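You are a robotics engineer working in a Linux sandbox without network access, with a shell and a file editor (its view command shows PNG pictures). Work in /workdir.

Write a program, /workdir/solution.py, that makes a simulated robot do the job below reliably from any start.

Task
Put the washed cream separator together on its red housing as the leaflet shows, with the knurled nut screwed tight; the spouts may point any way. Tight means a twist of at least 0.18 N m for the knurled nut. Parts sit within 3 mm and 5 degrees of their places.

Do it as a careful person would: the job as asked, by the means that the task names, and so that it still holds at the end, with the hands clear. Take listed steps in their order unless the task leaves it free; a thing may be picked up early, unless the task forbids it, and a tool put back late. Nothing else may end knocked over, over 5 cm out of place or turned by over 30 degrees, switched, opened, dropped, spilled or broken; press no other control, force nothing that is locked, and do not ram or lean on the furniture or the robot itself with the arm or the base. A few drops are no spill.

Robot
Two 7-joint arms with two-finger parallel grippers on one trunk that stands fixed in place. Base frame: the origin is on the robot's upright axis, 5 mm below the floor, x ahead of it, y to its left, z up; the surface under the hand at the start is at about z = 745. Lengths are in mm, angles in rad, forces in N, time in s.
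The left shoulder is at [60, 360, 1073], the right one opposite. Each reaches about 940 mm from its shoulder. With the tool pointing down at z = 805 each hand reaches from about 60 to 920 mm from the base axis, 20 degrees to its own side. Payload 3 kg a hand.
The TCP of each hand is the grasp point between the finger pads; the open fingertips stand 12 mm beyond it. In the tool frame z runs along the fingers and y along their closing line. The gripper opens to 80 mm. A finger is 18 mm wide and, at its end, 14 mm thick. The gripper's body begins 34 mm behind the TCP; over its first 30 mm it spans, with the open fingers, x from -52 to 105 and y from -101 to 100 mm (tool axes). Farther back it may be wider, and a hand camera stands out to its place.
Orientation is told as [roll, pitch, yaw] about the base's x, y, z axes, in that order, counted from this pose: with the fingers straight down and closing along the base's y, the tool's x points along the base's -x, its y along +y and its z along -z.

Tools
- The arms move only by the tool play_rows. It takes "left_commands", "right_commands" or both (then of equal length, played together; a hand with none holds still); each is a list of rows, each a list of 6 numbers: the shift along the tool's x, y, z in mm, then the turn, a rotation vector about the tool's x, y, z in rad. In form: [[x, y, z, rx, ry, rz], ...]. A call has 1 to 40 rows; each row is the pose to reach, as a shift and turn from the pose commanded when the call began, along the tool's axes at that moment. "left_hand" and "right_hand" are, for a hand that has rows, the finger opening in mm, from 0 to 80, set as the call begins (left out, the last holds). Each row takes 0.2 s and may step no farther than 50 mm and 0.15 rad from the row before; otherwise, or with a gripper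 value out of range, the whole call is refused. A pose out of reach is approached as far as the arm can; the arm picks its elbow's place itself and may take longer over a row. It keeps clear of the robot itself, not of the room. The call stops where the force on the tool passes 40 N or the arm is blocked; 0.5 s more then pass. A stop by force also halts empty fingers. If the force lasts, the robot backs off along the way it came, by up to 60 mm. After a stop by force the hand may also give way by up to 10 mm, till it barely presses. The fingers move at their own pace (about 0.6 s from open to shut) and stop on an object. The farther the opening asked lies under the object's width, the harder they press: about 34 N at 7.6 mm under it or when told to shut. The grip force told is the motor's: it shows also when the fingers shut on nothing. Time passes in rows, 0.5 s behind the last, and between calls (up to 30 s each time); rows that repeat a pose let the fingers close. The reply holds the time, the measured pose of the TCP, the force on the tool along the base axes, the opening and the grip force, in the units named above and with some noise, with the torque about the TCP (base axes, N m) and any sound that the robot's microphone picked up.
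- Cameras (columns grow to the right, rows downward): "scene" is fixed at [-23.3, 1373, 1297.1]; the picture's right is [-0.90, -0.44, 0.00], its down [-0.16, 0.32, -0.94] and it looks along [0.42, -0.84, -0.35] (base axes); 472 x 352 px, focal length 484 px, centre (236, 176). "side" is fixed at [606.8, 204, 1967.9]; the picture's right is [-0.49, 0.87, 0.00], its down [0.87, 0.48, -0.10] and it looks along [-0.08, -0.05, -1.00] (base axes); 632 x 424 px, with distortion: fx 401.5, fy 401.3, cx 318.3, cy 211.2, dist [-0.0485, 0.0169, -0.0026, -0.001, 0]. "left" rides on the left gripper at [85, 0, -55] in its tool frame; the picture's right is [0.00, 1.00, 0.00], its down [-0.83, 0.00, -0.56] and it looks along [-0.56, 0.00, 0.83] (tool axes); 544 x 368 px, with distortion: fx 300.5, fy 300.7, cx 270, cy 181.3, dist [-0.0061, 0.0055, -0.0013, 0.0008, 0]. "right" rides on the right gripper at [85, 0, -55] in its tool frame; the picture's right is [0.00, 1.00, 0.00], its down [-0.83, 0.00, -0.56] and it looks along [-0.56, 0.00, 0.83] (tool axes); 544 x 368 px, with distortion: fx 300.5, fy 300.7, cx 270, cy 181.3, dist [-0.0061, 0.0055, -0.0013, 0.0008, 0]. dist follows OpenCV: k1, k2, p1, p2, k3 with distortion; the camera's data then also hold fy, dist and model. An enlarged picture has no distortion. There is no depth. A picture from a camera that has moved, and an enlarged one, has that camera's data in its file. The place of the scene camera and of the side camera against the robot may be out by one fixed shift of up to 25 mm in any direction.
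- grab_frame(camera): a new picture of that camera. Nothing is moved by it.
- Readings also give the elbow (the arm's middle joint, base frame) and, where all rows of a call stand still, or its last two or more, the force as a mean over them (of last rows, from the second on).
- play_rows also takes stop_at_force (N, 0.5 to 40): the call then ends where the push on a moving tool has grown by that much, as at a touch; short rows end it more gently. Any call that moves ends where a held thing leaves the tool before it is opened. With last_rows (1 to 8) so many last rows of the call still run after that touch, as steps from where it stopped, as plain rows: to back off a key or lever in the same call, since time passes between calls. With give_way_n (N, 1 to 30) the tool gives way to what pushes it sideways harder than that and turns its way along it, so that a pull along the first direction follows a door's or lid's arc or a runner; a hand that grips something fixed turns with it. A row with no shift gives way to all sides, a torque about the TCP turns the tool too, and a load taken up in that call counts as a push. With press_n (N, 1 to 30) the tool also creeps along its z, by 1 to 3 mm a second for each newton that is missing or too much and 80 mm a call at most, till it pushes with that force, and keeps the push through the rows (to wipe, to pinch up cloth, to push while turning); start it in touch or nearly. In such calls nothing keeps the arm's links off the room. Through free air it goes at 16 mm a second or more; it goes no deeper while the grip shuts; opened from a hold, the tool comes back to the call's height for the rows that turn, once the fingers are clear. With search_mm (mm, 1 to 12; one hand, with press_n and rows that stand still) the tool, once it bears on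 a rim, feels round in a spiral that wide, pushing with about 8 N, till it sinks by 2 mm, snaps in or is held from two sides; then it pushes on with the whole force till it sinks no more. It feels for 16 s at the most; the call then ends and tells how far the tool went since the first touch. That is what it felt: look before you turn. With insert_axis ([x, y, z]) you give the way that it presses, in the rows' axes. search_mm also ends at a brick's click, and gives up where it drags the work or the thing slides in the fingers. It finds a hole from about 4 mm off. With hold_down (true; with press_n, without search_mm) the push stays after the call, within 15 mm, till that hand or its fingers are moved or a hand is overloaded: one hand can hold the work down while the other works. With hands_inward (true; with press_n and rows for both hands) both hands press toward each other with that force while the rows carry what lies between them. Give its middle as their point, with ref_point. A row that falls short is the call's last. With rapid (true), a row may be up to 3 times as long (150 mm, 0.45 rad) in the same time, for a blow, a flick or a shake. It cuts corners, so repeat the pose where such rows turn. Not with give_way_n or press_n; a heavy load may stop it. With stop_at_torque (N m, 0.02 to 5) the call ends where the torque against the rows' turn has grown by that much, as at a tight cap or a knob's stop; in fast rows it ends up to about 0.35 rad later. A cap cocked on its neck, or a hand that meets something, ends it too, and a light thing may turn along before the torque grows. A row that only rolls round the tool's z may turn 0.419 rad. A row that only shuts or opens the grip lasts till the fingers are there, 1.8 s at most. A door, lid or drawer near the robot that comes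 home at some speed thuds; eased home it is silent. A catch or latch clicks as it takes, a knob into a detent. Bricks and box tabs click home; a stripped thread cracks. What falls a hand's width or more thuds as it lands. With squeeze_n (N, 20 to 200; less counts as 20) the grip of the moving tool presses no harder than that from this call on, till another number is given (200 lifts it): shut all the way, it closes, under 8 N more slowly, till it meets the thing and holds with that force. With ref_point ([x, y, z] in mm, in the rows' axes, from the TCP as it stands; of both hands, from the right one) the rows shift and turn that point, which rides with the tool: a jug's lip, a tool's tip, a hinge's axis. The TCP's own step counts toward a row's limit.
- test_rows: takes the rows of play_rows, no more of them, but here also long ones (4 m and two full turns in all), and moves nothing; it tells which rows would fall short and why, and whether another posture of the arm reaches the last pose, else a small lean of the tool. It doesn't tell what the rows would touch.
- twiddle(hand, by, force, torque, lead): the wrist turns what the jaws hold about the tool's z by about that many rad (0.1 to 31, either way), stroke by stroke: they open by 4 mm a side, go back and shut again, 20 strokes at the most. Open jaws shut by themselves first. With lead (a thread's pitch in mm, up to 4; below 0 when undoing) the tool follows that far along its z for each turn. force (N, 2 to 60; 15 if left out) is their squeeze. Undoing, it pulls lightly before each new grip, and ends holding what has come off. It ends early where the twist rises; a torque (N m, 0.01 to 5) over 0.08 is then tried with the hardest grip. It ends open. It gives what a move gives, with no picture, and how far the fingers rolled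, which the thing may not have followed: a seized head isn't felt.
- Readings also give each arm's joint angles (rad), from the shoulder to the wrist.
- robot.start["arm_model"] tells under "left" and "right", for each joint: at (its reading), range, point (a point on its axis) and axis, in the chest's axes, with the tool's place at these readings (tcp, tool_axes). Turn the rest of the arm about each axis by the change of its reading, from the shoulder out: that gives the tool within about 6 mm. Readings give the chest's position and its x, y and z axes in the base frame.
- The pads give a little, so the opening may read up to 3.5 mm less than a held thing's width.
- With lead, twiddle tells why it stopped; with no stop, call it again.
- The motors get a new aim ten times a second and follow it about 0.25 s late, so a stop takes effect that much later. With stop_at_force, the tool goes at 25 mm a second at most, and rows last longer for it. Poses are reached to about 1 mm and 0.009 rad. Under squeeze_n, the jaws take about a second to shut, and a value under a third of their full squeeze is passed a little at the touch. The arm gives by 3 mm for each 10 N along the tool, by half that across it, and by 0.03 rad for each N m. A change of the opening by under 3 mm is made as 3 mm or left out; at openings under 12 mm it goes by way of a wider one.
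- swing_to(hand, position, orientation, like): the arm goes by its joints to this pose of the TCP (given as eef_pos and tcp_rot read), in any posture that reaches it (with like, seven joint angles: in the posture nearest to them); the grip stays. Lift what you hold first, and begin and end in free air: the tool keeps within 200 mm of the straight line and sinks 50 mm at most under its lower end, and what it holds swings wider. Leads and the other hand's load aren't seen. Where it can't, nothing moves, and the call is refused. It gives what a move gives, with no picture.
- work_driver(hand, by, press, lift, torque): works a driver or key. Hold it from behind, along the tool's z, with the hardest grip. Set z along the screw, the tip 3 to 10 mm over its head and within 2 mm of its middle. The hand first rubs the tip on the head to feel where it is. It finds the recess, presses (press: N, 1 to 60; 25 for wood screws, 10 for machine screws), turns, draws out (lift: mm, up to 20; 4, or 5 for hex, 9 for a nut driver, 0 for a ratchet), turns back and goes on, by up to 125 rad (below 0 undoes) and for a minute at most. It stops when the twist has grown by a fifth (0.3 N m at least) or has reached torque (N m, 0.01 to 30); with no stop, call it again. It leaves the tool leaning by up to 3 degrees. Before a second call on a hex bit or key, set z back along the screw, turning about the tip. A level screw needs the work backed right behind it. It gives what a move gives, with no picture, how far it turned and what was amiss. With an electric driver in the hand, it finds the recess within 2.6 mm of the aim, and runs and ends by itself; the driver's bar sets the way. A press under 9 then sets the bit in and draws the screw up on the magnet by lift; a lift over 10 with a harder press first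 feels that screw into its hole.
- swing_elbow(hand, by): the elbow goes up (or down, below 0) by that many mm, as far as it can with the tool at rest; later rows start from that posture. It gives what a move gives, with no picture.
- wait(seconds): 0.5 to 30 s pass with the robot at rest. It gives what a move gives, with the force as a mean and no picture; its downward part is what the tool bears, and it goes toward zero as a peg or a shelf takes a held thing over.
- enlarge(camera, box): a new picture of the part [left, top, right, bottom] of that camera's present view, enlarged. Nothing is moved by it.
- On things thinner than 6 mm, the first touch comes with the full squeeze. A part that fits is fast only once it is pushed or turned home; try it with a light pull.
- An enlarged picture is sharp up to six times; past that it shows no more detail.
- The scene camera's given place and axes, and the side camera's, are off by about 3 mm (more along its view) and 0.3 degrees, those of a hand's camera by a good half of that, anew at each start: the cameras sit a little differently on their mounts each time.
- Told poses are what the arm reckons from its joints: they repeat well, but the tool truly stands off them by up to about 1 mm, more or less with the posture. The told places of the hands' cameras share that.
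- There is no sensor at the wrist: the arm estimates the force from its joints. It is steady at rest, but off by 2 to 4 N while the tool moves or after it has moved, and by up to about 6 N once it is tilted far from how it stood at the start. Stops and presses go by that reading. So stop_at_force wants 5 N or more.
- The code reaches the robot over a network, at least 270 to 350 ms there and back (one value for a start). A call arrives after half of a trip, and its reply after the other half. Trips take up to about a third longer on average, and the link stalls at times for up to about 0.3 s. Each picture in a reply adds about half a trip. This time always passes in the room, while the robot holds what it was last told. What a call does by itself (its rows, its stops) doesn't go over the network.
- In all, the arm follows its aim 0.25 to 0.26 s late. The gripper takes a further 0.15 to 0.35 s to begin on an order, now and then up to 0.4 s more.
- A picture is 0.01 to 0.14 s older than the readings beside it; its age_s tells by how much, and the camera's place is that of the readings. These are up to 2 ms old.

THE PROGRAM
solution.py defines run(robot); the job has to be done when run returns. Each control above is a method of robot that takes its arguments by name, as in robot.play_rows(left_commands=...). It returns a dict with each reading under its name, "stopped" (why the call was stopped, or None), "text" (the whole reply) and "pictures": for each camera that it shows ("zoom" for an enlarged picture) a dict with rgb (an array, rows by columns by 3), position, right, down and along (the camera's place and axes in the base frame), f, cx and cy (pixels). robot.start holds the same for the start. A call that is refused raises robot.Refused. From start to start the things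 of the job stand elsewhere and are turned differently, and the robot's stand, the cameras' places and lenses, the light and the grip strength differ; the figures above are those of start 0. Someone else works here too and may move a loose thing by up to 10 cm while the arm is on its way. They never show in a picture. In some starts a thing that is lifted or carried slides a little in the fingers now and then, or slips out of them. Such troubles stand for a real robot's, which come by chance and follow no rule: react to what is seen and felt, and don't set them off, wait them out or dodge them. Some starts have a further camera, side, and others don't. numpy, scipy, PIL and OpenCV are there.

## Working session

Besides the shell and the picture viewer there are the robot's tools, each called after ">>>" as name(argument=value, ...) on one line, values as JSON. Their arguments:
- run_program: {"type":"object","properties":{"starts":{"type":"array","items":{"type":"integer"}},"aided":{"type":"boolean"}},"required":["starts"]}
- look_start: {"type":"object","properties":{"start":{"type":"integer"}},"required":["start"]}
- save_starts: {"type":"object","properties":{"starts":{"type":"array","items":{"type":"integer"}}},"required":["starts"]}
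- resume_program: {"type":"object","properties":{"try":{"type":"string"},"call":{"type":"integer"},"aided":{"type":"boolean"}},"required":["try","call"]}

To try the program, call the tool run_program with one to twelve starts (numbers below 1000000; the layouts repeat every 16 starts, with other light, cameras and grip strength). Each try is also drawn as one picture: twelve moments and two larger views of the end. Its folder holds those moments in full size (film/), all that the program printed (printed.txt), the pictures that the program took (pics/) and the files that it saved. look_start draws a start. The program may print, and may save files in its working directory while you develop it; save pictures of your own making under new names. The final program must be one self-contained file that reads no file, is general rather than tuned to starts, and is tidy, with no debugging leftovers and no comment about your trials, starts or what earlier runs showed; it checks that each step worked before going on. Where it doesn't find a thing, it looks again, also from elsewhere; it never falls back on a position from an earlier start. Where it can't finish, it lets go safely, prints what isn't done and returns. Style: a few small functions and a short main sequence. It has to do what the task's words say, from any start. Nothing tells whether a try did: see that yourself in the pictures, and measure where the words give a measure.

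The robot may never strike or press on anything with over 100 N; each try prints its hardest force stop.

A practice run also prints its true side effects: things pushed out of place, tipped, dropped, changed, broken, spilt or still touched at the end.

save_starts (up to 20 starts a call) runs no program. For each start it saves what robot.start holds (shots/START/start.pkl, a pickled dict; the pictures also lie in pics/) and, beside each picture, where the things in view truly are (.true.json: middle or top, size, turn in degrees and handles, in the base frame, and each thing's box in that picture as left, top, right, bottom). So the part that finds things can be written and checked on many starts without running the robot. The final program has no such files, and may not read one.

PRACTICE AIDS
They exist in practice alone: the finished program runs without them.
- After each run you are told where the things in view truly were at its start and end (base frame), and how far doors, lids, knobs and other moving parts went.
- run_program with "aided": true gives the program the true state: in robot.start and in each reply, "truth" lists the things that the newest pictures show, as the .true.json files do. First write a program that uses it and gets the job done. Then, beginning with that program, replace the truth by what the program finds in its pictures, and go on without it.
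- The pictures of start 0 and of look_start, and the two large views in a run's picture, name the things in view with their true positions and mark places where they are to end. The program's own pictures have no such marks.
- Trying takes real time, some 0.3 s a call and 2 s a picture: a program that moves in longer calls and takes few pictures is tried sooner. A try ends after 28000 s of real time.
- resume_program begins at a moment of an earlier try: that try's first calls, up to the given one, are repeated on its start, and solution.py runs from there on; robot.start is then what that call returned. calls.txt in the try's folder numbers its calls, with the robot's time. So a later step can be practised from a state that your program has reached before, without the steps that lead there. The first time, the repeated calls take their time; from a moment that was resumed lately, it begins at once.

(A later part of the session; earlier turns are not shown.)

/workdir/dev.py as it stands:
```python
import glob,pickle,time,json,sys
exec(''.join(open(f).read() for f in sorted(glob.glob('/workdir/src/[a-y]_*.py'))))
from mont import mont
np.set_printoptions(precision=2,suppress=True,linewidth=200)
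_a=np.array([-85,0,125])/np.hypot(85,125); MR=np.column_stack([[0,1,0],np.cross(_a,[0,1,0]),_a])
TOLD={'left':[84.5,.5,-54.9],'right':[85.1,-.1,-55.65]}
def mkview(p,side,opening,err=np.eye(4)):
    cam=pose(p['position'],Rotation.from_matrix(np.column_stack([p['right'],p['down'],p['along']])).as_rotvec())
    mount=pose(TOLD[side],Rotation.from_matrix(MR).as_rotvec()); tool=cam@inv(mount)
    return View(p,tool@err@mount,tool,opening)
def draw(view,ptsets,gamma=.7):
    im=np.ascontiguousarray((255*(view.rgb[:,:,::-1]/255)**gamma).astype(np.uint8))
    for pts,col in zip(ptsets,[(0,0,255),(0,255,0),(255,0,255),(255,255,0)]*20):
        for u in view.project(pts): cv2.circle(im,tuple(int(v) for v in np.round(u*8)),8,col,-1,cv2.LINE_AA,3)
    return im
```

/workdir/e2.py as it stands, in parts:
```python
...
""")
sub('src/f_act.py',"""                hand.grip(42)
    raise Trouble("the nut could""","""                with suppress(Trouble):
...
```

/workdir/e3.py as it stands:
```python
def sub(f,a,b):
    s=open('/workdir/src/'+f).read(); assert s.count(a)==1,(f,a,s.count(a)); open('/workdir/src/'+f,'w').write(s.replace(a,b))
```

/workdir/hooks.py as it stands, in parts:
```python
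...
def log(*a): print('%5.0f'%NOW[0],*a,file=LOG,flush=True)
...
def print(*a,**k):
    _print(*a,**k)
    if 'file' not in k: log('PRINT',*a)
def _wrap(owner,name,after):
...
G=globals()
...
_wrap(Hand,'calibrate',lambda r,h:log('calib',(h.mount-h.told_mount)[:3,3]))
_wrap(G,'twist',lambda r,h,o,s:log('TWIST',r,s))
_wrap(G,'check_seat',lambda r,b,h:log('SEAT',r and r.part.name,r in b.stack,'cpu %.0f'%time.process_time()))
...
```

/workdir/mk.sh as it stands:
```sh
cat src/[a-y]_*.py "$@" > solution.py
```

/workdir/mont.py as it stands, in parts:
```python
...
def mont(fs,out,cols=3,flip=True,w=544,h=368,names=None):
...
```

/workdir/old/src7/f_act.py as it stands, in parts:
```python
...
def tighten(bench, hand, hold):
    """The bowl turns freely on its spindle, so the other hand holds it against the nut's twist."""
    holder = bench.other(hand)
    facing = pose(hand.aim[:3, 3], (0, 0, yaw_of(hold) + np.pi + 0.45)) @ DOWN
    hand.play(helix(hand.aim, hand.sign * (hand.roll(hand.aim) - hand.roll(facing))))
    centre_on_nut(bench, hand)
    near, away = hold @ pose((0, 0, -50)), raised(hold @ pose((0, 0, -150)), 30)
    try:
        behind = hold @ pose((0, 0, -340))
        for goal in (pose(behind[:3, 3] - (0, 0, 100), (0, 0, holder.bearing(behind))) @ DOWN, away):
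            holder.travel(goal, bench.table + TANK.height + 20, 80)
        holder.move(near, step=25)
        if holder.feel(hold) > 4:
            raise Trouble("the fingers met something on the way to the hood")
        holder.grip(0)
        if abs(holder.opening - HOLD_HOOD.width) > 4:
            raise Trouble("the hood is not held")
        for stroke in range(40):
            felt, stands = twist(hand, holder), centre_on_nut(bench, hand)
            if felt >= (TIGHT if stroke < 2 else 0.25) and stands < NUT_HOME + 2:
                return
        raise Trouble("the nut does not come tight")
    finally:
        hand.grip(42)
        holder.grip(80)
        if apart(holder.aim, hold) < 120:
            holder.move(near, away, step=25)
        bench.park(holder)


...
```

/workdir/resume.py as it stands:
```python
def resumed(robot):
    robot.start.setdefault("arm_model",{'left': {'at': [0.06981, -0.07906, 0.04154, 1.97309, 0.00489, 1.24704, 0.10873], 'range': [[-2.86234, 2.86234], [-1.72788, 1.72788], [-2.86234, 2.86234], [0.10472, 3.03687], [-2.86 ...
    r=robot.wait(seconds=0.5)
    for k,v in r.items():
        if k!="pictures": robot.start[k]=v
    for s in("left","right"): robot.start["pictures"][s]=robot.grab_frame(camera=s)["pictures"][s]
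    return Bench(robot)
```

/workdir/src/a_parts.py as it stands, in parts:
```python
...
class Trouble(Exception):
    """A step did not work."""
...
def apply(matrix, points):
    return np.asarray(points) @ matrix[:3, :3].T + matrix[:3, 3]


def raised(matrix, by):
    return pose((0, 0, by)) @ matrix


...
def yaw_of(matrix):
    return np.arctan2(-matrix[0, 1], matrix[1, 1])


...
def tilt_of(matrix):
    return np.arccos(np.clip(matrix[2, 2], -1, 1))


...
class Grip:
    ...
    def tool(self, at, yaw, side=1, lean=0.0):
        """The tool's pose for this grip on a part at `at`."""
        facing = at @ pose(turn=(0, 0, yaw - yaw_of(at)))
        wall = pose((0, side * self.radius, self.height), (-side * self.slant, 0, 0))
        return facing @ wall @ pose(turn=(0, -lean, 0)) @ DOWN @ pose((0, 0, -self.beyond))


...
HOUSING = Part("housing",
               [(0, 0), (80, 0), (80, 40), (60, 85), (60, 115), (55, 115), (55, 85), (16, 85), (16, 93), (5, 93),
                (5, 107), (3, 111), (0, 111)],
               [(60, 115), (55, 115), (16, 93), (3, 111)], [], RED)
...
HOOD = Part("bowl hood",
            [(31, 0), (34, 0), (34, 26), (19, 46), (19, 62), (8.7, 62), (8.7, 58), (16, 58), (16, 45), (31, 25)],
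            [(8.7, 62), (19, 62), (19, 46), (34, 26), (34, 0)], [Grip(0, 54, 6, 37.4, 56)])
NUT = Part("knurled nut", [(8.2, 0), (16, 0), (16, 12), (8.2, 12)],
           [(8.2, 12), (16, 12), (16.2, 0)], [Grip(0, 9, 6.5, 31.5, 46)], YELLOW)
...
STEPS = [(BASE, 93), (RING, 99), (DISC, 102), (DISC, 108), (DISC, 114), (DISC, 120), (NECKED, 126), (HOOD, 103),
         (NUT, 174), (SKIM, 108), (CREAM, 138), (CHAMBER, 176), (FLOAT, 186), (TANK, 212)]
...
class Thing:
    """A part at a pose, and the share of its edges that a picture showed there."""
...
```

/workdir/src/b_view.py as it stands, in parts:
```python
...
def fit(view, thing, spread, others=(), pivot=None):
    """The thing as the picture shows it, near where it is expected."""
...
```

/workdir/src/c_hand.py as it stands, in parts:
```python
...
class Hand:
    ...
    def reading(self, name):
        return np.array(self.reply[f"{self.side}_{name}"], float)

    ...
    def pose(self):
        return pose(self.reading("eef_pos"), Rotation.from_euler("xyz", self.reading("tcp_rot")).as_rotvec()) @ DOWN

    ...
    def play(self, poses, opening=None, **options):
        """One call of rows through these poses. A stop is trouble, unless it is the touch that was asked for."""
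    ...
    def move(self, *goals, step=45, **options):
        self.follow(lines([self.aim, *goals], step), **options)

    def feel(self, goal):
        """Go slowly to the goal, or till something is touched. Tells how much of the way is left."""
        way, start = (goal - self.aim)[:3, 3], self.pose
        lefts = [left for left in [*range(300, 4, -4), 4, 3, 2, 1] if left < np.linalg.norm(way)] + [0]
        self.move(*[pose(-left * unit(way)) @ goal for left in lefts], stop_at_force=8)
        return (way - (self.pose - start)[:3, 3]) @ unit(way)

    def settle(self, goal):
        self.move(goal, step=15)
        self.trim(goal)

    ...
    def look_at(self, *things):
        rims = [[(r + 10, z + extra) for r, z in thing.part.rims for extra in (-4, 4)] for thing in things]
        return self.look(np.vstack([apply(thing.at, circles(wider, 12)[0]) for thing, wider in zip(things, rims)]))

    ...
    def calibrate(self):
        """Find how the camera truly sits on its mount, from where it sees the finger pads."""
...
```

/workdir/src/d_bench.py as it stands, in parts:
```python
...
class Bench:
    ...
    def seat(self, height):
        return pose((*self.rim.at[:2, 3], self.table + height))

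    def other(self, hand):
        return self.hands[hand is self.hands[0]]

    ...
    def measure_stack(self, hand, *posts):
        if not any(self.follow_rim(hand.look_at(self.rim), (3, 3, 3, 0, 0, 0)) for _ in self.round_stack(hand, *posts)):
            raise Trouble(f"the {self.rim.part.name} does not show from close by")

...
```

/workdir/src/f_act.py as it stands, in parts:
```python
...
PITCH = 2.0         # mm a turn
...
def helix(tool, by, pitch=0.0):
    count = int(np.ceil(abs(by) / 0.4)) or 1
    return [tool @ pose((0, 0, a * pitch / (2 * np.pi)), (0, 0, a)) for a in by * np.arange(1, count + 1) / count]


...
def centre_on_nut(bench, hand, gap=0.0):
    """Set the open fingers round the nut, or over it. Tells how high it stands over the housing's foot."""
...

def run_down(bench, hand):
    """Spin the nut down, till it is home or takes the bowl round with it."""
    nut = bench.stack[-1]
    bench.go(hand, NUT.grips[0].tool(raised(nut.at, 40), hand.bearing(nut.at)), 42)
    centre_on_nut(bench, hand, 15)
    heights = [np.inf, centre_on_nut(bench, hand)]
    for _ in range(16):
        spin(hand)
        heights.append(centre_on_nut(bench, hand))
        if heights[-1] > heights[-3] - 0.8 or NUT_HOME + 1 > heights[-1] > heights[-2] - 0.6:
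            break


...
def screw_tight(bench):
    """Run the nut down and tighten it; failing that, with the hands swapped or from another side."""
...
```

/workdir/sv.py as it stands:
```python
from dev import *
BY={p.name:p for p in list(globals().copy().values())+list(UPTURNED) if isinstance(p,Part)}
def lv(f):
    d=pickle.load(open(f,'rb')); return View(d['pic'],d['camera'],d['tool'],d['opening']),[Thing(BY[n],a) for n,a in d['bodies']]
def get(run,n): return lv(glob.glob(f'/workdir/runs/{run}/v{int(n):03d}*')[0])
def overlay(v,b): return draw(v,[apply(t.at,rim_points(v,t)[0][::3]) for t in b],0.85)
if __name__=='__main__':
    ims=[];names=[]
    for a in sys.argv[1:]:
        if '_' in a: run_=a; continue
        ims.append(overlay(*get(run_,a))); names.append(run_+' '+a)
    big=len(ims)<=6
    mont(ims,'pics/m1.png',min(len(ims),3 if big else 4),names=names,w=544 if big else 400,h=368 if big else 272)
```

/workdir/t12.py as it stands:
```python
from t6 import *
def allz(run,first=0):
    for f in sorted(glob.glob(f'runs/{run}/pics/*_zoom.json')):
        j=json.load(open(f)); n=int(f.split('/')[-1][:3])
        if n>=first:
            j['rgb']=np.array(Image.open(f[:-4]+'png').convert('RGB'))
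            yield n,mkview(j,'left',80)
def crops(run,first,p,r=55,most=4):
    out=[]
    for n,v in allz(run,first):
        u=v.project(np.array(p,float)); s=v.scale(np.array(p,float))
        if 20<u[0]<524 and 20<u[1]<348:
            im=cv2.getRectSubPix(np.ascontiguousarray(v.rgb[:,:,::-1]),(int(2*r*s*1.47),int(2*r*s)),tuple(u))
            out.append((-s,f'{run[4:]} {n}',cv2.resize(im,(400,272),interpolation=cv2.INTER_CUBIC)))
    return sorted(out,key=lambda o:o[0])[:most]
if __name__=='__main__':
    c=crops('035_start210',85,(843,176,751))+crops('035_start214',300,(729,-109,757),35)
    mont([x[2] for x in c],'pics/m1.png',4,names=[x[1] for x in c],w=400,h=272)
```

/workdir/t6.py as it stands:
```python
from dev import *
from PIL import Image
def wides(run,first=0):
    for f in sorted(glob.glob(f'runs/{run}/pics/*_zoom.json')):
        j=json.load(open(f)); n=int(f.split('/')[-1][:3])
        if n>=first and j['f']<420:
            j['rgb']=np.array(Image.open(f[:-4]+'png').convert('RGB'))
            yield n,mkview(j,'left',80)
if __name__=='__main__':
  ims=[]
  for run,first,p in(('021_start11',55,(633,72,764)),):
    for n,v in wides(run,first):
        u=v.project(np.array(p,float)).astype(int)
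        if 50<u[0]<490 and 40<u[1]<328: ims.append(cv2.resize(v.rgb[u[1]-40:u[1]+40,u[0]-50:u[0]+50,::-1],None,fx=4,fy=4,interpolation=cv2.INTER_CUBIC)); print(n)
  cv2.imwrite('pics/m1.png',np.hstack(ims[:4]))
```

View /workdir/pics/m1.png

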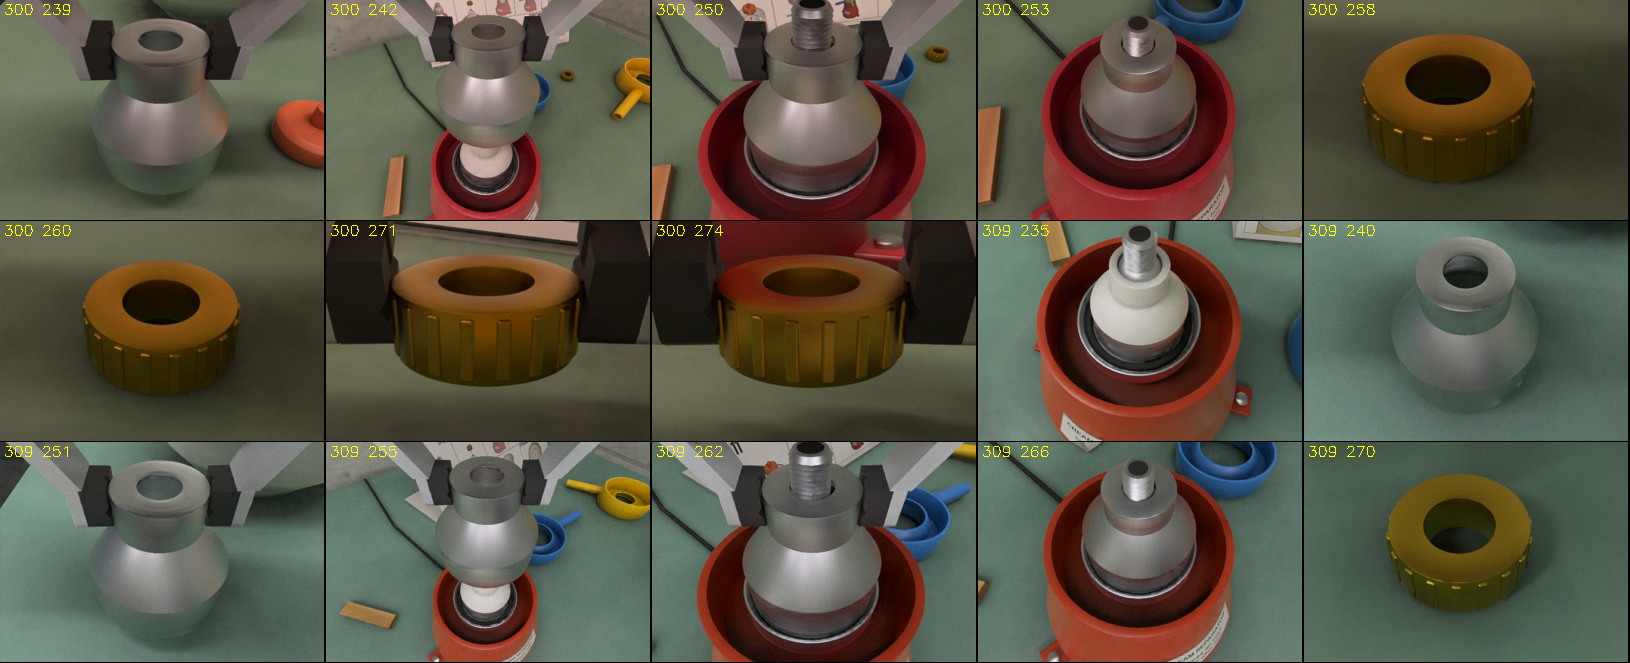

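```bash
cd /workdir && cat > t21.py <<'E'
from t12 import *
from sv import overlay
ims=[];names=[]
for run,p,a,b in (('045_start309',(571,-20,843),262,356),('045_start300',(746,-13,843),250,356)):
    for n,v in allz(run,a):
        if n<b and np.hypot(*(v.tool[:2,3]-p[:2]))<15:
            s=max((fit(v,Thing(HOOD,pose(p)),(3,3,3,k,k,0),[Thing(NUT,raised(pose(p),68))]) for k in (.02,.06,.06)),key=lambda t:t.support)
            print(run,n,v.tool[:3,3],'%.2f'%(np.pi-tilt_of(v.tool)),s.at[:3,3],'%.1f'%np.degrees(tilt_of(s.at)),'%.2f'%s.support); ims.append(np.ascontiguousarray(v.rgb[:,:,::-1])); names.append(run[-3:]+' %d'%n)
mont(ims,'pics/m1.png',6,names=names,w=272,h=184)
E
python3 t21.py
```

```text
045_start309 262 [571.39 -20.2  902.72] 0.01 [572.93 -20.69 842.05] 0.5 0.96
045_start309 266 [570.71 -20.27 961.32] 0.01 [573.52 -21.26 841.35] 0.4 0.86
045_start309 287 [569.3  -19.61 952.16] 0.01 [572.42 -20.42 843.97] 0.7 0.84
045_start309 291 [571.31 -20.89 932.33] 0.01 [568.86 -22.81 846.63] 4.7 0.93
045_start309 299 [569.89 -19.79 982.86] 0.00 [574.05 -18.1  846.81] 4.9 0.87
045_start309 301 [572.03 -21.71 969.02] 0.00 [575.58 -17.46 846.5 ] 4.5 0.88
045_start309 304 [572.54 -19.62 946.44] 0.00 [576.08 -17.51 846.6 ] 4.7 0.84
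045_start309 312 [571.22 -18.95 930.57] 0.00 [573.71 -18.17 846.87] 4.4 0.90
045_start309 318 [570.55 -20.03 929.87] 0.00 [573.45 -18.69 846.8 ] 4.3 0.90
045_start309 328 [570.85 -19.83 927.98] 0.00 [574.26 -19.07 846.78] 4.2 0.94
045_start309 335 [571.46 -20.3  926.62] 0.00 [574.08 -19.12 847.18] 4.2 0.93
045_start309 345 [571.37 -20.35 925.67] 0.00 [572.04 -24.71 846.32] 4.3 0.96
045_start309 354 [571.37 -20.53 923.86] 0.00 [574.5  -19.63 846.88] 4.3 0.97
045_start300 250 [745.74 -13.03 903.74] 0.10 [745.39 -14.63 841.83] 0.4 0.95
045_start300 253 [743.69 -12.32 962.63] 0.11 [746.33 -15.23 840.91] 0.4 0.87
045_start300 288 [745.86 -14.08 954.15] 0.01 [750.55 -14.07 843.25] 0.5 0.80
045_start300 294 [746.29 -15.05 933.21] 0.01 [749.26 -16.89 845.5 ] 3.7 0.88
045_start300 301 [745.32 -14.   983.17] 0.00 [748.82 -15.69 845.26] 3.6 0.90
045_start300 304 [747.21 -16.93 970.3 ] 0.00 [753.16 -10.87 845.44] 4.1 0.89
045_start300 306 [748.8  -14.08 947.21] 0.01 [753.51 -11.12 845.25] 4.2 0.88
045_start300 313 [747.95 -13.08 930.89] 0.00 [748.83 -14.7  845.43] 4.3 0.93
045_start300 321 [746.36 -13.64 930.42] 0.00 [749.4  -15.17 845.35] 4.3 0.93
045_start300 327 [747.07 -15.18 928.9 ] 0.00 [749.63 -15.86 845.31] 4.3 0.92
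045_start300 333 [747.13 -15.02 927.09] 0.01 [749.68 -15.82 845.32] 4.3 0.94
045_start300 343 [746.59 -14.42 925.31] 0.00 [748.82 -21.14 845.53] 4.0 0.94
045_start300 353 [746.95 -14.67 924.33] 0.00 [749.92 -15.97 845.17] 4.3 0.94
```

View /workdir/pics/m1.png

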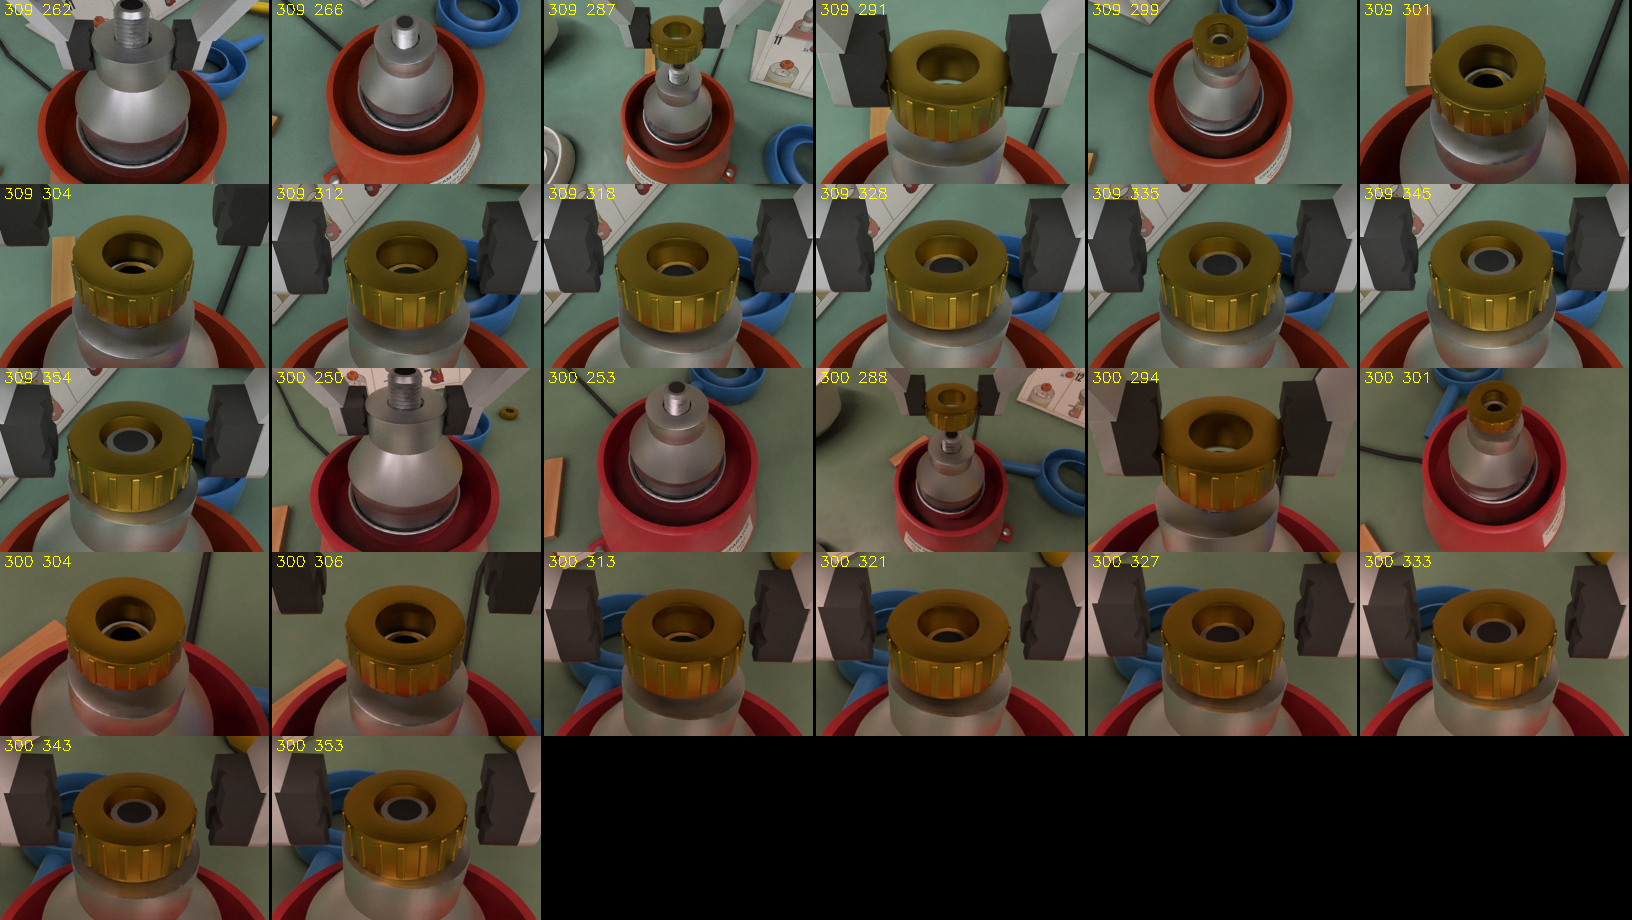

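```bash
cd /workdir && cat > r4.py <<'E'


def run(robot):
    bench=resumed(robot)
    hand=min(bench.hands,key=lambda h:h.pose[2,3])
    def tr():
        r=robot.grab_frame(camera=hand.side); o=f"{hand.pose[:3,3]} F{hand.reading('contact_force')} {hand.reply['stopped'] and 'stop'} "
        for t in r.get('truth',[]):
            if t['name'] in('bowl base','bowl hood','knurled nut'): o+=f" {t['name'][-4:]} {np.int32(t['centre'])} y{t['yaw']:.0f} t{t.get('tilt')}"
        print(o,[l for l in hand.reply['text'].splitlines() if 'sound' in l or 'click' in l])
    tr()
    hand.feel(raised(hand.aim,938-hand.pose[2,3])); tr()
    for i in range(12):
        hand.move(raised(hand.aim,-.5)); tr()
E
sh mk.sh hooks.py resume.py r4.py; for f in runs/028*/log.txt runs/03[0-3]*/log.txt runs/046*/log.txt; do grep -B1 "lower_on_seat knurled nut" $f | head -2 | cut -c7-125 | sed 's/look_at_load<lower_on_seat knurled nut//' | tr '\n' ' '; grep -m1 centre_on $f | cut -c42-75; done | grep feel
```

```text
  feel left 2.1 [-0.   0.5  2.1]  [ 0.  -0.5  3.5]   v76  [711.  -57.1 914.2] tilt 0.4 d [0.6 0.3 0.1] q 1.00 op 31.7 d nut [711.3 -57.4 912.1] tilt 0.3
  feel left 1.9 [0.3 0.3 2. ]  [0.8 0.1 0.7]   v68  [677.   95.3 919.3] tilt 0.4 d [0.2 0.3 0.3] q 0.99 op 31.3 d nut [678.   94.2 917.4] tilt 0.3
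  feel left 2.1 [0.4 0.5 2.6]  [-2.4  2.2  3. ]   v80  [751.7 -13.6 924. ] tilt 0.9 d [-0.1  0.   0.2] q 0.99 op 31.7 d nut [752.8 -13.3 921.9] tilt 0.4
  feel left 1.3 [0.6 0.2 1.8]  [-0.1  1.   3.7]   v70  [755.5  37.9 916.9] tilt 0.5 d [ 0.5 -0.   0.2] q 0.99 op 31.1 d nut [755.6  36.6 914.8] tilt 0.5
  feel left 1.7 [ 0.4 -0.8  1.8]  [ 0.5 -1.2  3.6]   v71  [720.  103.5 926.1] tilt 0.7 d [ 0.3  0.  -0. ] q 0.99 op 31.8 d nut [720.8 103.5 923.9] tilt 0.3
  feel left 1.7 [ 0.1 -0.1  2. ]  [ 2.5 -0.7  3. ]   v64  [692.1  -5.  923.9] tilt 0.3 d [0.5 0.3 0.4] q 0.98 op 31.7 d nut [691.6  -5.2 922.1] tilt 0.7
  feel left 2.0 [0.4 0.1 2.1]  [-1.2 -0.5  2.6]   v73  [533.   -8.1 916. ] tilt 0.6 d [ 0.3  0.2 -0.1] q 1.00 op 31.1 d nut [533.2  -7.5 914.1] tilt 0.2
  feel left 1.8 [ 0.6 -0.2  1.6]  [0.1 1.8 1.1]   v69  [ 536.6 -160.2  922.4] tilt 0.5 d [0.1 0.1 0.2] q 1.00 op 31.0 d nut [ 537.4 -159.6  920.2] tilt 
  feel left 1.7 [-0.4  0.2  1.7]  [-1.2 -0.2  3.2]   v88  [770.2  37.1 907.5] tilt 0.6 d [ 1.  -0.4  0.2] q 0.99 op 31.6 d nut [770.1  37.1 905.7] tilt 0.5
  feel left 2.3 [0.5 0.  1.9]  [-1.   0.5  4.3]   v69  [552.7 189.2 921.3] tilt 1.5 d [0.6 0.7 0.2] q 0.99 op 31.1 d nut [552.8 188.5 920. ] tilt 0.5
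  feel left 1.7 [0.1 0.3 2.4]  [0.4 0.1 5.6]   v71  [470.3  16.5 919.7] tilt 0.4 d [0.7 0.8 0.3] q 0.99 op 31.1 d nut [469.4  16.4 917.9] tilt 0.6
  feel left 1.5 [ 0.8 -0.3  1.1]  [-0.3 -0.2  1.9]   v65  [677.6  96.3 919.9] tilt 0.7 d [0.5 0.4 0.2] q 0.99 op 31.3 d nut [677.   93.4 917.5] tilt 0.2
  feel left 1.7 [ 0.3 -0.7  2. ]  [0.3 0.7 3.4]   v108  [ 717.8 -113.9  907.8] tilt 0.5 d [0.9 0.4 0.1] q 1.00 op 31.7 ed nut [ 717.  -113.4  905.7] tilt
  feel left 1.8 [ 0.2 -0.1  2.4]  [-0.1 -0.4  3.3]   v65  [571.3 -18.3 916.7] tilt 0.6 d [0.2 0.2 0.3] q 1.00 op 31.5 d nut [571.9 -18.2 914.9] tilt 0.5
  feel left 1.9 [-0.2 -0.1  1.6]  [1.2 1.1 1.5]   v70  [751.1 -10.1 924.1] tilt 0.5 d [0.3 0.3 0.2] q 1.00 op 31.6 d nut [751.6  -9.6 921.9] tilt 0.8
  feel left 1.5 [ 0.4 -0.1  1.5]  [-0.8  0.6  1.4]   v65  [ 717.4 -113.9  907.7] tilt 0.5 d [0.5 0.3 0.4] q 0.99 op 31.0 d nut [ 717.1 -113.6  905.8] tilt 
  feel left 2.0 [ 0.6 -0.   2. ]  [-1.9  0.2  7.3]   v70  [711.3 -58.  913.4] tilt 0.3 d [0.4 0.3 0.2] q 0.99 op 31.9 d nut [711.9 -57.3 911.4] tilt 0.3
  feel left 1.9 [ 0.7 -0.9  1.6]  [-0.8  1.   4. ]   v74  [720.2 104.5 925.6] tilt 0.3 d [0.1 0.  0.2] q 1.00 op 31.6 d nut [720.6 104.2 923.6] tilt 0.5
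  feel left 1.8 [ 1.2 -0.2  2.3]  [1.3 0.1 3.2]   v89  [691.7  -3.7 923.8] tilt 0.5 d [0.6 0.4 0.2] q 0.99 op 31.8 d nut [691.5  -3.  921.8] tilt 0.7
  feel left 1.4 [ 0.6 -0.3  1. ]  [0.5 2.9 3.2]   v72  [715.3 -58.6 924.4] tilt 0.5 d [0.9 0.4 0.3] q 0.99 op 31.9 d nut [715.6 -58.5 922.8] tilt 0.6
  feel left 1.7 [ 0.1 -0.2  1. ]  [-1.5 -0.7  2.3]   v70  [747.1 -13.8 917. ] tilt 0.4 d [1.  0.3 0.4] q 0.99 op 31.2 d nut [747.1 -12.7 914.9] tilt 0.5
  feel left 1.8 [-0.2  0.   1.7]  [2.2 1.9 2.4]   v64  [533.1  -8.5 916.7] tilt 0.9 d [0.2 0.4 0.3] q 0.98 op 30.9 d nut [533.6  -8.3 915.1] tilt 0.5
  feel left 1.8 [ 0.1 -0.2  1.6]  [-0.6  0.6  2.7]   v64  [ 535.3 -159.6  922. ] tilt 0.6 d [0.8 0.4 0.4] q 0.99 op 31.8 d nut [ 535.5 -159.6  920. ] tilt 
  feel left 1.2 [-0.  -0.   1.3]  [1.9 0.2 2.7]   v84  [770.9  36.5 908.2] tilt 0.6 d [ 0.7 -0.5  0.6] q 0.98 op 31.0 d nut [770.7  36.8 906.4] tilt 0.4
  feel left 1.6 [-0.  -0.9  2.4] touch [0.2 2.3 4.3]   v72  [470.1  16.7 920.1] tilt 0.4 d [ 0.3  0.4 -0. ] q 0.99 op 31.3 d nut [470.4  17.3 918.1] tilt 0.6
  feel left 1.8 [0.3 0.8 2.4]  [ 0.9 -1.1  3.4]   v69  [677.3  96.8 919. ] tilt 0.1 d [1.3 1.1 0.2] q 0.99 op 31.2 d nut [677.7  95.3 917. ] tilt 0.5
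  feel left 1.0 [ 0.2 -0.   1.6]  [ 2.5 -1.4  1.8]   v70  [747.8 -12.7 916.9] tilt 0.7 d [0.6 0.4 0.3] q 0.99 op 31.2 d nut [747.8 -13.  915.3] tilt 0.8
  feel left 1.5 [ 0.3 -0.3  2.5]  [-0.9 -1.7  3.7]   v71  [771.4  37.5 908.2] tilt 0.5 d [ 1.  -0.1  0.2] q 0.99 op 31.5 d nut [772.3  36.6 906.1] tilt 0.3
  feel left 1.9 [-0.3 -0.2  1.2]  [-1.3  0.2  3.1]   v65  [469.   15.7 920.5] tilt 1.4 d [0.4 0.5 0.3] q 1.00 op 31.2 d nut [469.7  15.8 918.4] tilt 0.8
  feel left 2.1 [ 1.1 -0.5  2.3]  [-0.5  0.   5.4]   v64  [ 718.2 -114.3  907.6] tilt 0.7 d [0.4 0.2 0.1] q 1.00 op 31.2 d nut [ 718.4 -113.9  906.2] tilt 
```

>>> resume_program(try="045_start309", call=248, aided=true)

```text
start 309: the program ran to its end; ended at 473 s after 30 calls; force stops 0; side effects: sep nut is still touched; picture: runs/048_start309/film.png
truly, at the start (base frame, mm): bowl base middle [400.0, -1.0, 783.0], turned 157.0 degrees; rubber ring middle [691.0, 128.0, 754.0], turned -52.0 degrees; cone disc middle [532.0, 152.0, 749.0], turned -26.0 degrees; cone disc middle [365.0, -203.0, 749.0], turned 107.0 degrees; cone disc middle [492.0, -322.0, 749.0], turned -138.0 degrees; cone disc middle [386.0, -341.0, 749.0], turned -132.0 degrees; necked disc middle [518.0, -210.0, 756.0], turned -57.0 degrees; bowl hood middle [371.0, 475.0, 771.0], turned 180.0 degrees; skim milk spout middle [641.0, -246.0, 758.0], turned -91.0 degrees; cream spout middle [643.0, -461.0, 762.0], turned 19.0 degrees; float chamber middle [417.0, 129.0, 761.0], turned -83.0 degrees; float middle [360.0, 267.0, 754.0], turned 13.0 degrees; milk tank middle [551.0, 398.0, 799.0], turned -173.0 degrees; knurled nut middle [447.0, -555.0, 746.0], turned -109.0 degrees; ring rest middle [691.0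, 128.0, 746.0], turned 38.0 degrees
truly, at the end (base frame, mm): bowl base middle [571.0, -20.0, 876.0], turned 144.0 degrees; rubber ring middle [571.0, -20.0, 841.0], turned -108.0 degrees; cone disc middle [571.0, -20.0, 851.0], turned -38.0 degrees; cone disc middle [571.0, -20.0, 857.0], turned 112.0 degrees; cone disc middle [571.0, -20.0, 863.0], turned -110.0 degrees; necked disc middle [571.0, -20.0, 882.0], turned -61.0 degrees; bowl hood middle [571.0, -20.0, 874.0], turned 140.0 degrees; skim milk spout middle [641.0, -246.0, 758.0], turned -91.0 degrees; cream spout middle [643.0, -461.0, 762.0], turned 19.0 degrees; float chamber middle [417.0, 129.0, 761.0], turned -83.0 degrees; float middle [360.0, 267.0, 754.0], turned 13.0 degrees; milk tank middle [551.0, 398.0, 799.0], turned -173.0 degrees; knurled nut middle [571.0, -21.0, 924.0], turned -43.0 degrees; ring rest middle [692.0, 130.0, 746.0], turned 39.0 degrees; leaflet middle [901.0, -261.0, 872.0], turned -77.0 degrees
[571.3 -19.7 954.1] F[-1.5  0.  -3.1] None  base [571 -20 876] y144 t0 hood [571 -20 874] y137 t0  nut [570 -20 945] y-48 t0 []
[571.4 -19.5 938.5] F[-1.4  0.1 -0.7] None  base [571 -20 876] y144 t0 hood [571 -20 874] y137 t0  nut [570 -20 930] y-48 t0 []
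[571.5 -19.5 937.5] F[-0.6  0.7 -0.8] None  base [571 -20 876] y144 t0 hood [571 -20 874] y137 t0  nut [570 -20 929] y-48 t0 []
[571.5 -19.5 937.5] F[-0.7  0.7 -0.8] None  base [571 -20 876] y144 t0 hood [571 -20 874] y137 t0  nut [570 -20 929] y-48 t0 []
[571.9 -20.6 936.3] F[-0.8  1.1 -1.8] None  base [571 -20 876] y144 t0 hood [571 -20 874] y137 t0  nut [571 -21 928] y-48 t0 []
[571.9 -20.4 936.4] F[-0.6  1.2 -1.9] None  base [571 -20 876] y144 t0 hood [571 -20 874] y137 t0  nut [571 -21 928] y-48 t0 []
[571.9 -20.6 935. ] F[-0.7  0.4 -2.6] None  base [571 -20 876] y144 t0 hood [571 -20 874] y137 t0  nut [571 -21 927] y-48 t1 []
[571.9 -20.5 935.2] F[-0.7  0.4 -2.5] None  base [571 -20 876] y144 t0 hood [571 -20 874] y137 t0  nut [571 -21 927] y-48 t0 []
[571.9 -20.5 935.2] F[-0.7  0.3 -2.6] None  base [571 -20 876] y144 t0 hood [571 -20 874] y137 t0  nut [571 -21 927] y-48 t0 []
[571.8 -20.2 934. ] F[-2.1 -0.1 -2.3] None  base [571 -20 876] y144 t0 hood [571 -20 874] y139 t0  nut [571 -21 925] y-43 t0 []
[571.9 -20.5 934.1] F[-1.8 -0.7 -2.4] None  base [571 -20 876] y144 t0 hood [571 -20 874] y139 t0  nut [571 -21 926] y-43 t0 []
[571.3 -20.4 932.2] F[ 0.   0.1 -3.5] None  base [571 -20 876] y144 t1 hood [571 -21 874] y139 t1  nut [570 -21 924] y-43 t1 []
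[571.4 -20.1 932.1] F[-1.1  0.3 -2. ] None  base [571 -20 876] y144 t0 hood [571 -20 874] y140 t0  nut [571 -21 924] y-43 t1 []
[571.5 -20.  932.1] F[-1.2  0.3 -1.8] None  base [571 -20 876] y144 t0 hood [571 -20 874] y140 t0  nut [571 -21 924] y-43 t1 []
```

```bash
cd /workdir && cp old/src7/f_act.py src/f_act.py && python3 - <<'E'
from e3 import sub
sub('f_act.py','''def run_down(bench, hand):
''','''def level_hood(bench, hand):
    """The nut takes its thread with a jolt, which may leave the hood askew. A pinch at its neck rights it."""
    *below, hood, nut = bench.stack
    grip, above, bearing = HOOD.grips[0], hand.aim, hand.bearing(hood.at)
    for _ in range(4):
        seen = fit(hand.look_at(hood), hood, (3, 3, 3, 0.06, 0.06, 0), [*below, nut])
        if seen.support < 0.6:
            raise Trouble("the hood does not show under the nut")
        if tilt_of(seen.at) < 0.04:
            return
        roll = (np.arctan2(seen.at[1, 2], seen.at[0, 2]) - bearing) % np.pi - np.pi / 2
        pinch = grip.tool(pose(apply(seen.at, (0, 0, HOOD.height)) - (0, 0, HOOD.height)), bearing + roll)
        hand.move(raised(pinch, 50), opening=grip.opening)
        hand.settle(pinch)
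        hand.grip(0)
        hand.grip(grip.opening)
        hand.move(raised(pinch, 50), above, step=15)
    raise Trouble("the hood sits askew under the nut")


def run_down(bench, hand):
''')
sub('f_act.py','''    centre_on_nut(bench, hand, 15)
''','''    level_hood(bench, hand)
    hand.grip(42)
    centre_on_nut(bench, hand, 15)
''')
sub('f_act.py','''hand.bearing(nut.at)), 42)''','''hand.bearing(nut.at)))''')
sub('f_act.py','for stroke in range(40):','for stroke in range(15):')
E
sed -i "s/lambda r,h,o,s:log('TWIST',r,s)/lambda r,*a:log('TWIST',r)/" hooks.py
cat > r3.py <<'E'


def run(robot):
    bench=resumed(robot)
    hand=min(bench.hands,key=lambda h:h.pose[2,3]); print(hand.side,hand.pose[:3,3],hand.opening)
    at=(*hand.pose[:2,3],740)
    def tr():
        r=robot.grab_frame(camera=hand.side); o=''
        for t in r.get('truth',[]):
            if t['name'] in('bowl base','bowl hood','knurled nut'): o+=f" {t['name'][-4:]} {np.int32(t['centre'])} y{t['yaw']:.0f} t{t.get('tilt')}"
        return o
    bench.stack=[Thing(HOUSING,pose(at))]; bench.on_table.append(pose(at))
    for p,h in STEPS[:9]: bench.stack.append(Thing(p,bench.seat(h)))
    for h in bench.hands: h.move(raised(h.aim,max(0,1080-h.aim[2,3]))); h.calibrate()
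    bench.measure_stack(hand)
    _wrap(G,'centre_on_nut',lambda r,*a:print('stands %.1f'%r,tr()))
    _wrap(G,'level_hood',lambda r,*a:print('levelled',tr()))
    def tw(r,hand,holder):
        print('felt %.2f'%r,tr())
        if not hasattr(bench,'undone'):
            bench.undone=1; s=hand.aim; hand.grip(0); z=hand.reply[f"{holder.side}_ft_torque"][2]; o=[]
            for i in range(12): hand.play(helix(hand.aim,-.04)); o.append(round(z-hand.reply[f"{holder.side}_ft_torque"][2],2))
            print('undo',o,tr()); hand.grip(42); hand.move(s); print('again',G['twist'](hand,holder))
    _wrap(G,'twist',tw)
    print(tr())
    screw_tight(bench)
E
sh mk.sh hooks.py resume.py r3.py; ls runs/045_start300/pics/*_zoom.png | xargs -n1 basename | awk -F_ '{print $1}' > /tmp/a; grep enlarge runs/045_start300/calls.txt | awk '{print $1}' > /tmp/b; paste -d: /tmp/a /tmp/b | grep "^301"
python3 - <<'E'
import re,glob,numpy as np
o=[]
for f in glob.glob('/workdir/runs/028*/log.txt')+glob.glob('/workdir/runs/03[0-3]*/log.txt')+glob.glob('/workdir/runs/046*/log.txt'):
    z=s=None
    for l in open(f):
        g=lambda:float(re.findall(r'\[([^\]]*)\]',l)[0].split()[2])
        if 'follow_rim' in l and 'housing' in l: z=g()
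        if 'centre_on' in l: s=g()-z
    if s: o.append(round(s,1))
print(sorted(o))
E
```

```text
301:277
[164.7, 164.8, 164.9, 164.9, 164.9, 165.0, 165.1, 165.1, 165.2, 165.2, 165.3, 165.3, 165.3, 165.4, 165.4, 165.4, 165.4, 165.5, 165.5, 165.5, 165.5, 165.6, 165.7, 165.7, 165.7, 165.7, 165.8, 165.8, 166.0, 166.0]
```

>>> resume_program(try="045_start309", call=257, aided=true)

```text
start 309: the program ran to its end; ended at 700 s after 149 calls; force stops 0; side effects: none; picture: runs/049_start309/film.png
truly, at the start (base frame, mm): bowl base middle [400.0, -1.0, 783.0], turned 157.0 degrees; rubber ring middle [691.0, 128.0, 754.0], turned -52.0 degrees; cone disc middle [532.0, 152.0, 749.0], turned -26.0 degrees; cone disc middle [365.0, -203.0, 749.0], turned 107.0 degrees; cone disc middle [492.0, -322.0, 749.0], turned -138.0 degrees; cone disc middle [386.0, -341.0, 749.0], turned -132.0 degrees; necked disc middle [518.0, -210.0, 756.0], turned -57.0 degrees; bowl hood middle [371.0, 475.0, 771.0], turned 180.0 degrees; skim milk spout middle [641.0, -246.0, 758.0], turned -91.0 degrees; cream spout middle [643.0, -461.0, 762.0], turned 19.0 degrees; float chamber middle [417.0, 129.0, 761.0], turned -83.0 degrees; float middle [360.0, 267.0, 754.0], turned 13.0 degrees; milk tank middle [551.0, 398.0, 799.0], turned -173.0 degrees; knurled nut middle [447.0, -555.0, 746.0], turned -109.0 degrees; ring rest middle [691.0, 128.0, 746.0], turned 38.0 degrees
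truly, at the end (base frame, mm): bowl base middle [571.0, -19.0, 876.0], turned 51.0 degrees; rubber ring middle [571.0, -19.0, 841.0], turned 159.0 degrees; bowl hood middle [571.0, -19.0, 874.0], turned 44.0 degrees; skim milk spout middle [641.0, -246.0, 758.0], turned -91.0 degrees; cream spout middle [643.0, -461.0, 762.0], turned 19.0 degrees; float chamber middle [417.0, 129.0, 761.0], turned -83.0 degrees; float middle [360.0, 267.0, 754.0], turned 13.0 degrees; milk tank middle [551.0, 398.0, 799.0], turned -173.0 degrees; knurled nut middle [571.0, -19.0, 911.0], turned -141.0 degrees; ring rest middle [692.0, 130.0, 746.0], turned 39.0 degrees; leaflet middle [901.0, -261.0, 872.0], turned -77.0 degrees
right [570.9 -19.9 982.1] 48.1
 base [571 -19 876] y-28 t0 hood [573 -19 877] y-36 t5  nut [571 -19 922] y-126 t0
levelled  base [571 -20 876] y-28 t0 hood [571 -20 874] y-36 t0  nut [571 -20 922] y-126 t0
stands 175.2  base [571 -20 876] y-28 t0 hood [571 -20 874] y-36 t0  nut [571 -20 922] y-126 t0
stands 175.4  base [571 -20 876] y-28 t0 hood [571 -20 874] y-36 t0  nut [571 -20 922] y-126 t0
stands 174.1  base [571 -19 876] y-34 t0 hood [571 -19 874] y-42 t0  nut [571 -19 920] y-41 t0
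stands 172.4  base [571 -19 876] y-35 t0 hood [571 -19 874] y-43 t0  nut [571 -19 919] y49 t0
stands 171.2  base [571 -19 876] y-36 t0 hood [571 -19 874] y-44 t0  nut [571 -19 917] y138 t0
stands 169.9  base [571 -19 876] y-37 t0 hood [571 -19 874] y-45 t0  nut [571 -19 916] y-131 t0
stands 168.3  base [571 -19 876] y-37 t0 hood [571 -20 874] y-45 t0  nut [571 -19 914] y-42 t0
stands 166.5  base [571 -19 876] y-41 t0 hood [571 -19 874] y-49 t0  nut [571 -19 913] y49 t0
stands 165.3  base [572 -20 876] y-42 t0 hood [571 -20 874] y-50 t0  nut [572 -20 911] y138 t0
stands 165.2  base [571 -19 876] y51 t0 hood [571 -19 874] y43 t0  nut [571 -19 911] y-132 t0
stands 165.3  base [571 -19 876] y51 t0 hood [571 -19 874] y43 t0  nut [571 -19 911] y-132 t0
felt 0.32  base [571 -19 876] y51 t0 hood [571 -19 874] y43 t0  nut [571 -19 911] y-145 t0
undo [-0.25, -0.22, -0.17, -0.14, -0.1, -0.08, -0.07, -0.18, -0.21, -0.32, -0.38, -0.33]  base [572 -19 876] y52 t0 hood [571 -19 874] y44 t0  nut [572 -19 912] y-121 t0
felt 0.32  base [571 -19 876] y51 t0 hood [571 -20 874] y44 t0  nut [572 -20 912] y-141 t0
again 0.32
stands 165.3  base [571 -19 876] y51 t0 hood [571 -20 874] y44 t0  nut [572 -20 912] y-141 t0
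```

```bash
cd /workdir && awk '$1>=355{printf "%s:%s:%s ",$1,$2,substr($4,1,2)}' runs/049_start309/calls.txt; grep -n "feel left\|TWIST" runs/049_start309/log.txt; cat > r5.py <<'E'


def run(robot):
    bench=resumed(robot)
    hand=min(bench.hands,key=lambda h:h.opening); holder=bench.other(hand)
    def tr():
        r=robot.grab_frame(camera=hand.side); y={t['name']:t['yaw'] for t in r.get('truth',[])}
        return y['knurled nut']-y['bowl base'],y['bowl base'],y['bowl hood']
    print(hand.opening,holder.opening,tr()); hand.grip(0); T=lambda r,h:r[f"{h.side}_ft_torque"][2]; z=T(hand.reply,holder); z2=T(hand.reply,hand)
    for i in range(18):
        hand.play(helix(hand.aim,.05,PITCH)); r=robot.wait(seconds=1)
        print(i,'%.2f %.2f | %.2f'%(z-T(hand.reply,holder),z-T(r,holder),T(r,hand)-z2),tr(),'hand %.1f'%np.degrees(yaw_of(hand.pose)),[l for l in hand.reply['text'].splitlines() if 'sound' in l or 'crack' in l])
    hand.grip(42); print(tr())
E
sh mk.sh hooks.py resume.py r5.py
```

```text
355:622.5:pl 356:623.8:pl 357:625.0:pl 358:626.3:pl 359:626.6:gr 360:629.5:pl 361:633.3:pl 362:635.4:pl 363:639.5:pl 364:641.4:pl 365:643.3:pl 366:644.3:pl 367:645.4:pl 368:646.4:pl 369:647.5:pl 370:649.3:pl 371:651.0:pl 372:651.4:gr 373:653.5:pl 374:654.5:pl 375:655.6:pl 376:656.6:pl 377:657.7:pl 378:658.7:pl 379:659.8:pl 380:660.8:pl 381:661.9:pl 382:662.9:pl 383:664.0:pl 384:665.1:pl 385:666.1:pl 386:666.5:gr 387:669.1:pl 388:670.9:pl 389:672.8:pl 390:673.9:pl 391:674.9:pl 392:676.7:pl 393:677.8:pl 394:678.9:pl 395:681.5:pl 396:683.1:pl 397:683.5:gr 398:684.0:en 399:685.4:pl 400:685.8:gr 401:687.4:pl 402:689.2:pl 403:691.9:pl 404:693.5:pl 405:697.6:pl 406:699.4:sw 31:  640   feel left 0.3 [ 0.   0.5 -0.5]  [ 0.6 -1.2 -1. ]
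32:  651 TWIST 0.32
35:  683 TWIST 0.32
```

>>> resume_program(try="049_start309", call=364, aided=true)

```text
start 309: the program ran to its end; ended at 711 s after 61 calls; force stops 0; side effects: sep hood is still touched; picture: runs/050_start309/film.png
truly, at the start (base frame, mm): bowl base middle [400.0, -1.0, 783.0], turned 157.0 degrees; rubber ring middle [691.0, 128.0, 754.0], turned -52.0 degrees; cone disc middle [532.0, 152.0, 749.0], turned -26.0 degrees; cone disc middle [365.0, -203.0, 749.0], turned 107.0 degrees; cone disc middle [492.0, -322.0, 749.0], turned -138.0 degrees; cone disc middle [386.0, -341.0, 749.0], turned -132.0 degrees; necked disc middle [518.0, -210.0, 756.0], turned -57.0 degrees; bowl hood middle [371.0, 475.0, 771.0], turned 180.0 degrees; skim milk spout middle [641.0, -246.0, 758.0], turned -91.0 degrees; cream spout middle [643.0, -461.0, 762.0], turned 19.0 degrees; float chamber middle [417.0, 129.0, 761.0], turned -83.0 degrees; float middle [360.0, 267.0, 754.0], turned 13.0 degrees; milk tank middle [551.0, 398.0, 799.0], turned -173.0 degrees; knurled nut middle [447.0, -555.0, 746.0], turned -109.0 degrees; ring rest middle [691.0, 128.0, 746.0], turned 38.0 degrees
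truly, at the end (base frame, mm): bowl base middle [571.0, -19.0, 876.0], turned 49.0 degrees; rubber ring middle [571.0, -19.0, 841.0], turned 159.0 degrees; bowl hood middle [571.0, -19.0, 874.0], turned 44.0 degrees; skim milk spout middle [641.0, -246.0, 758.0], turned -91.0 degrees; cream spout middle [643.0, -461.0, 762.0], turned 19.0 degrees; float chamber middle [417.0, 129.0, 761.0], turned -83.0 degrees; float middle [360.0, 267.0, 754.0], turned 13.0 degrees; milk tank middle [551.0, 398.0, 799.0], turned -173.0 degrees; knurled nut middle [571.0, -19.0, 911.0], turned -160.0 degrees; ring rest middle [692.0, 130.0, 746.0], turned 39.0 degrees; leaflet middle [901.0, -261.0, 872.0], turned -77.0 degrees
42.2 66.6 (-183.0, 51.0, 43.0)
0 0.01 0.02 | 0.05 (-187.0, 52.0, 44.0) hand 122.6 []
1 0.14 0.15 | 0.16 (-187.0, 51.0, 44.0) hand 120.0 []
2 0.20 0.18 | 0.11 (-190.0, 51.0, 43.0) hand 117.5 []
3 0.25 0.22 | 0.27 (-192.0, 51.0, 43.0) hand 114.6 []
4 0.29 0.24 | 0.31 (-194.0, 51.0, 43.0) hand 112.0 []
5 0.30 0.23 | 0.32 (-197.0, 51.0, 43.0) hand 109.1 []
6 0.37 0.32 | 0.34 (-199.0, 51.0, 43.0) hand 106.3 []
7 0.43 0.40 | 0.40 (-201.0, 50.0, 43.0) hand 103.2 []
8 0.42 0.45 | 0.46 (-203.0, 50.0, 43.0) hand 100.6 []
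9 0.49 0.44 | 0.37 (-206.0, 50.0, 43.0) hand 97.7 []
10 0.53 0.48 | 0.42 (-208.0, 50.0, 43.0) hand 95.0 []
11 0.54 0.45 | 0.48 (-209.0, 49.0, 43.0) hand 91.8 []
12 0.49 0.43 | 0.36 (-209.0, 49.0, 43.0) hand 89.1 []
13 0.39 0.37 | 0.35 (-209.0, 49.0, 43.0) hand 86.1 []
14 0.38 0.34 | 0.26 (-209.0, 49.0, 43.0) hand 83.3 []
15 0.27 0.22 | 0.23 (-209.0, 49.0, 43.0) hand 80.2 []
16 0.25 0.20 | 0.09 (-209.0, 49.0, 43.0) hand 77.2 []
17 0.22 0.18 | 0.08 (-210.0, 49.0, 43.0) hand 74.4 []
(-209.0, 49.0, 44.0)
```

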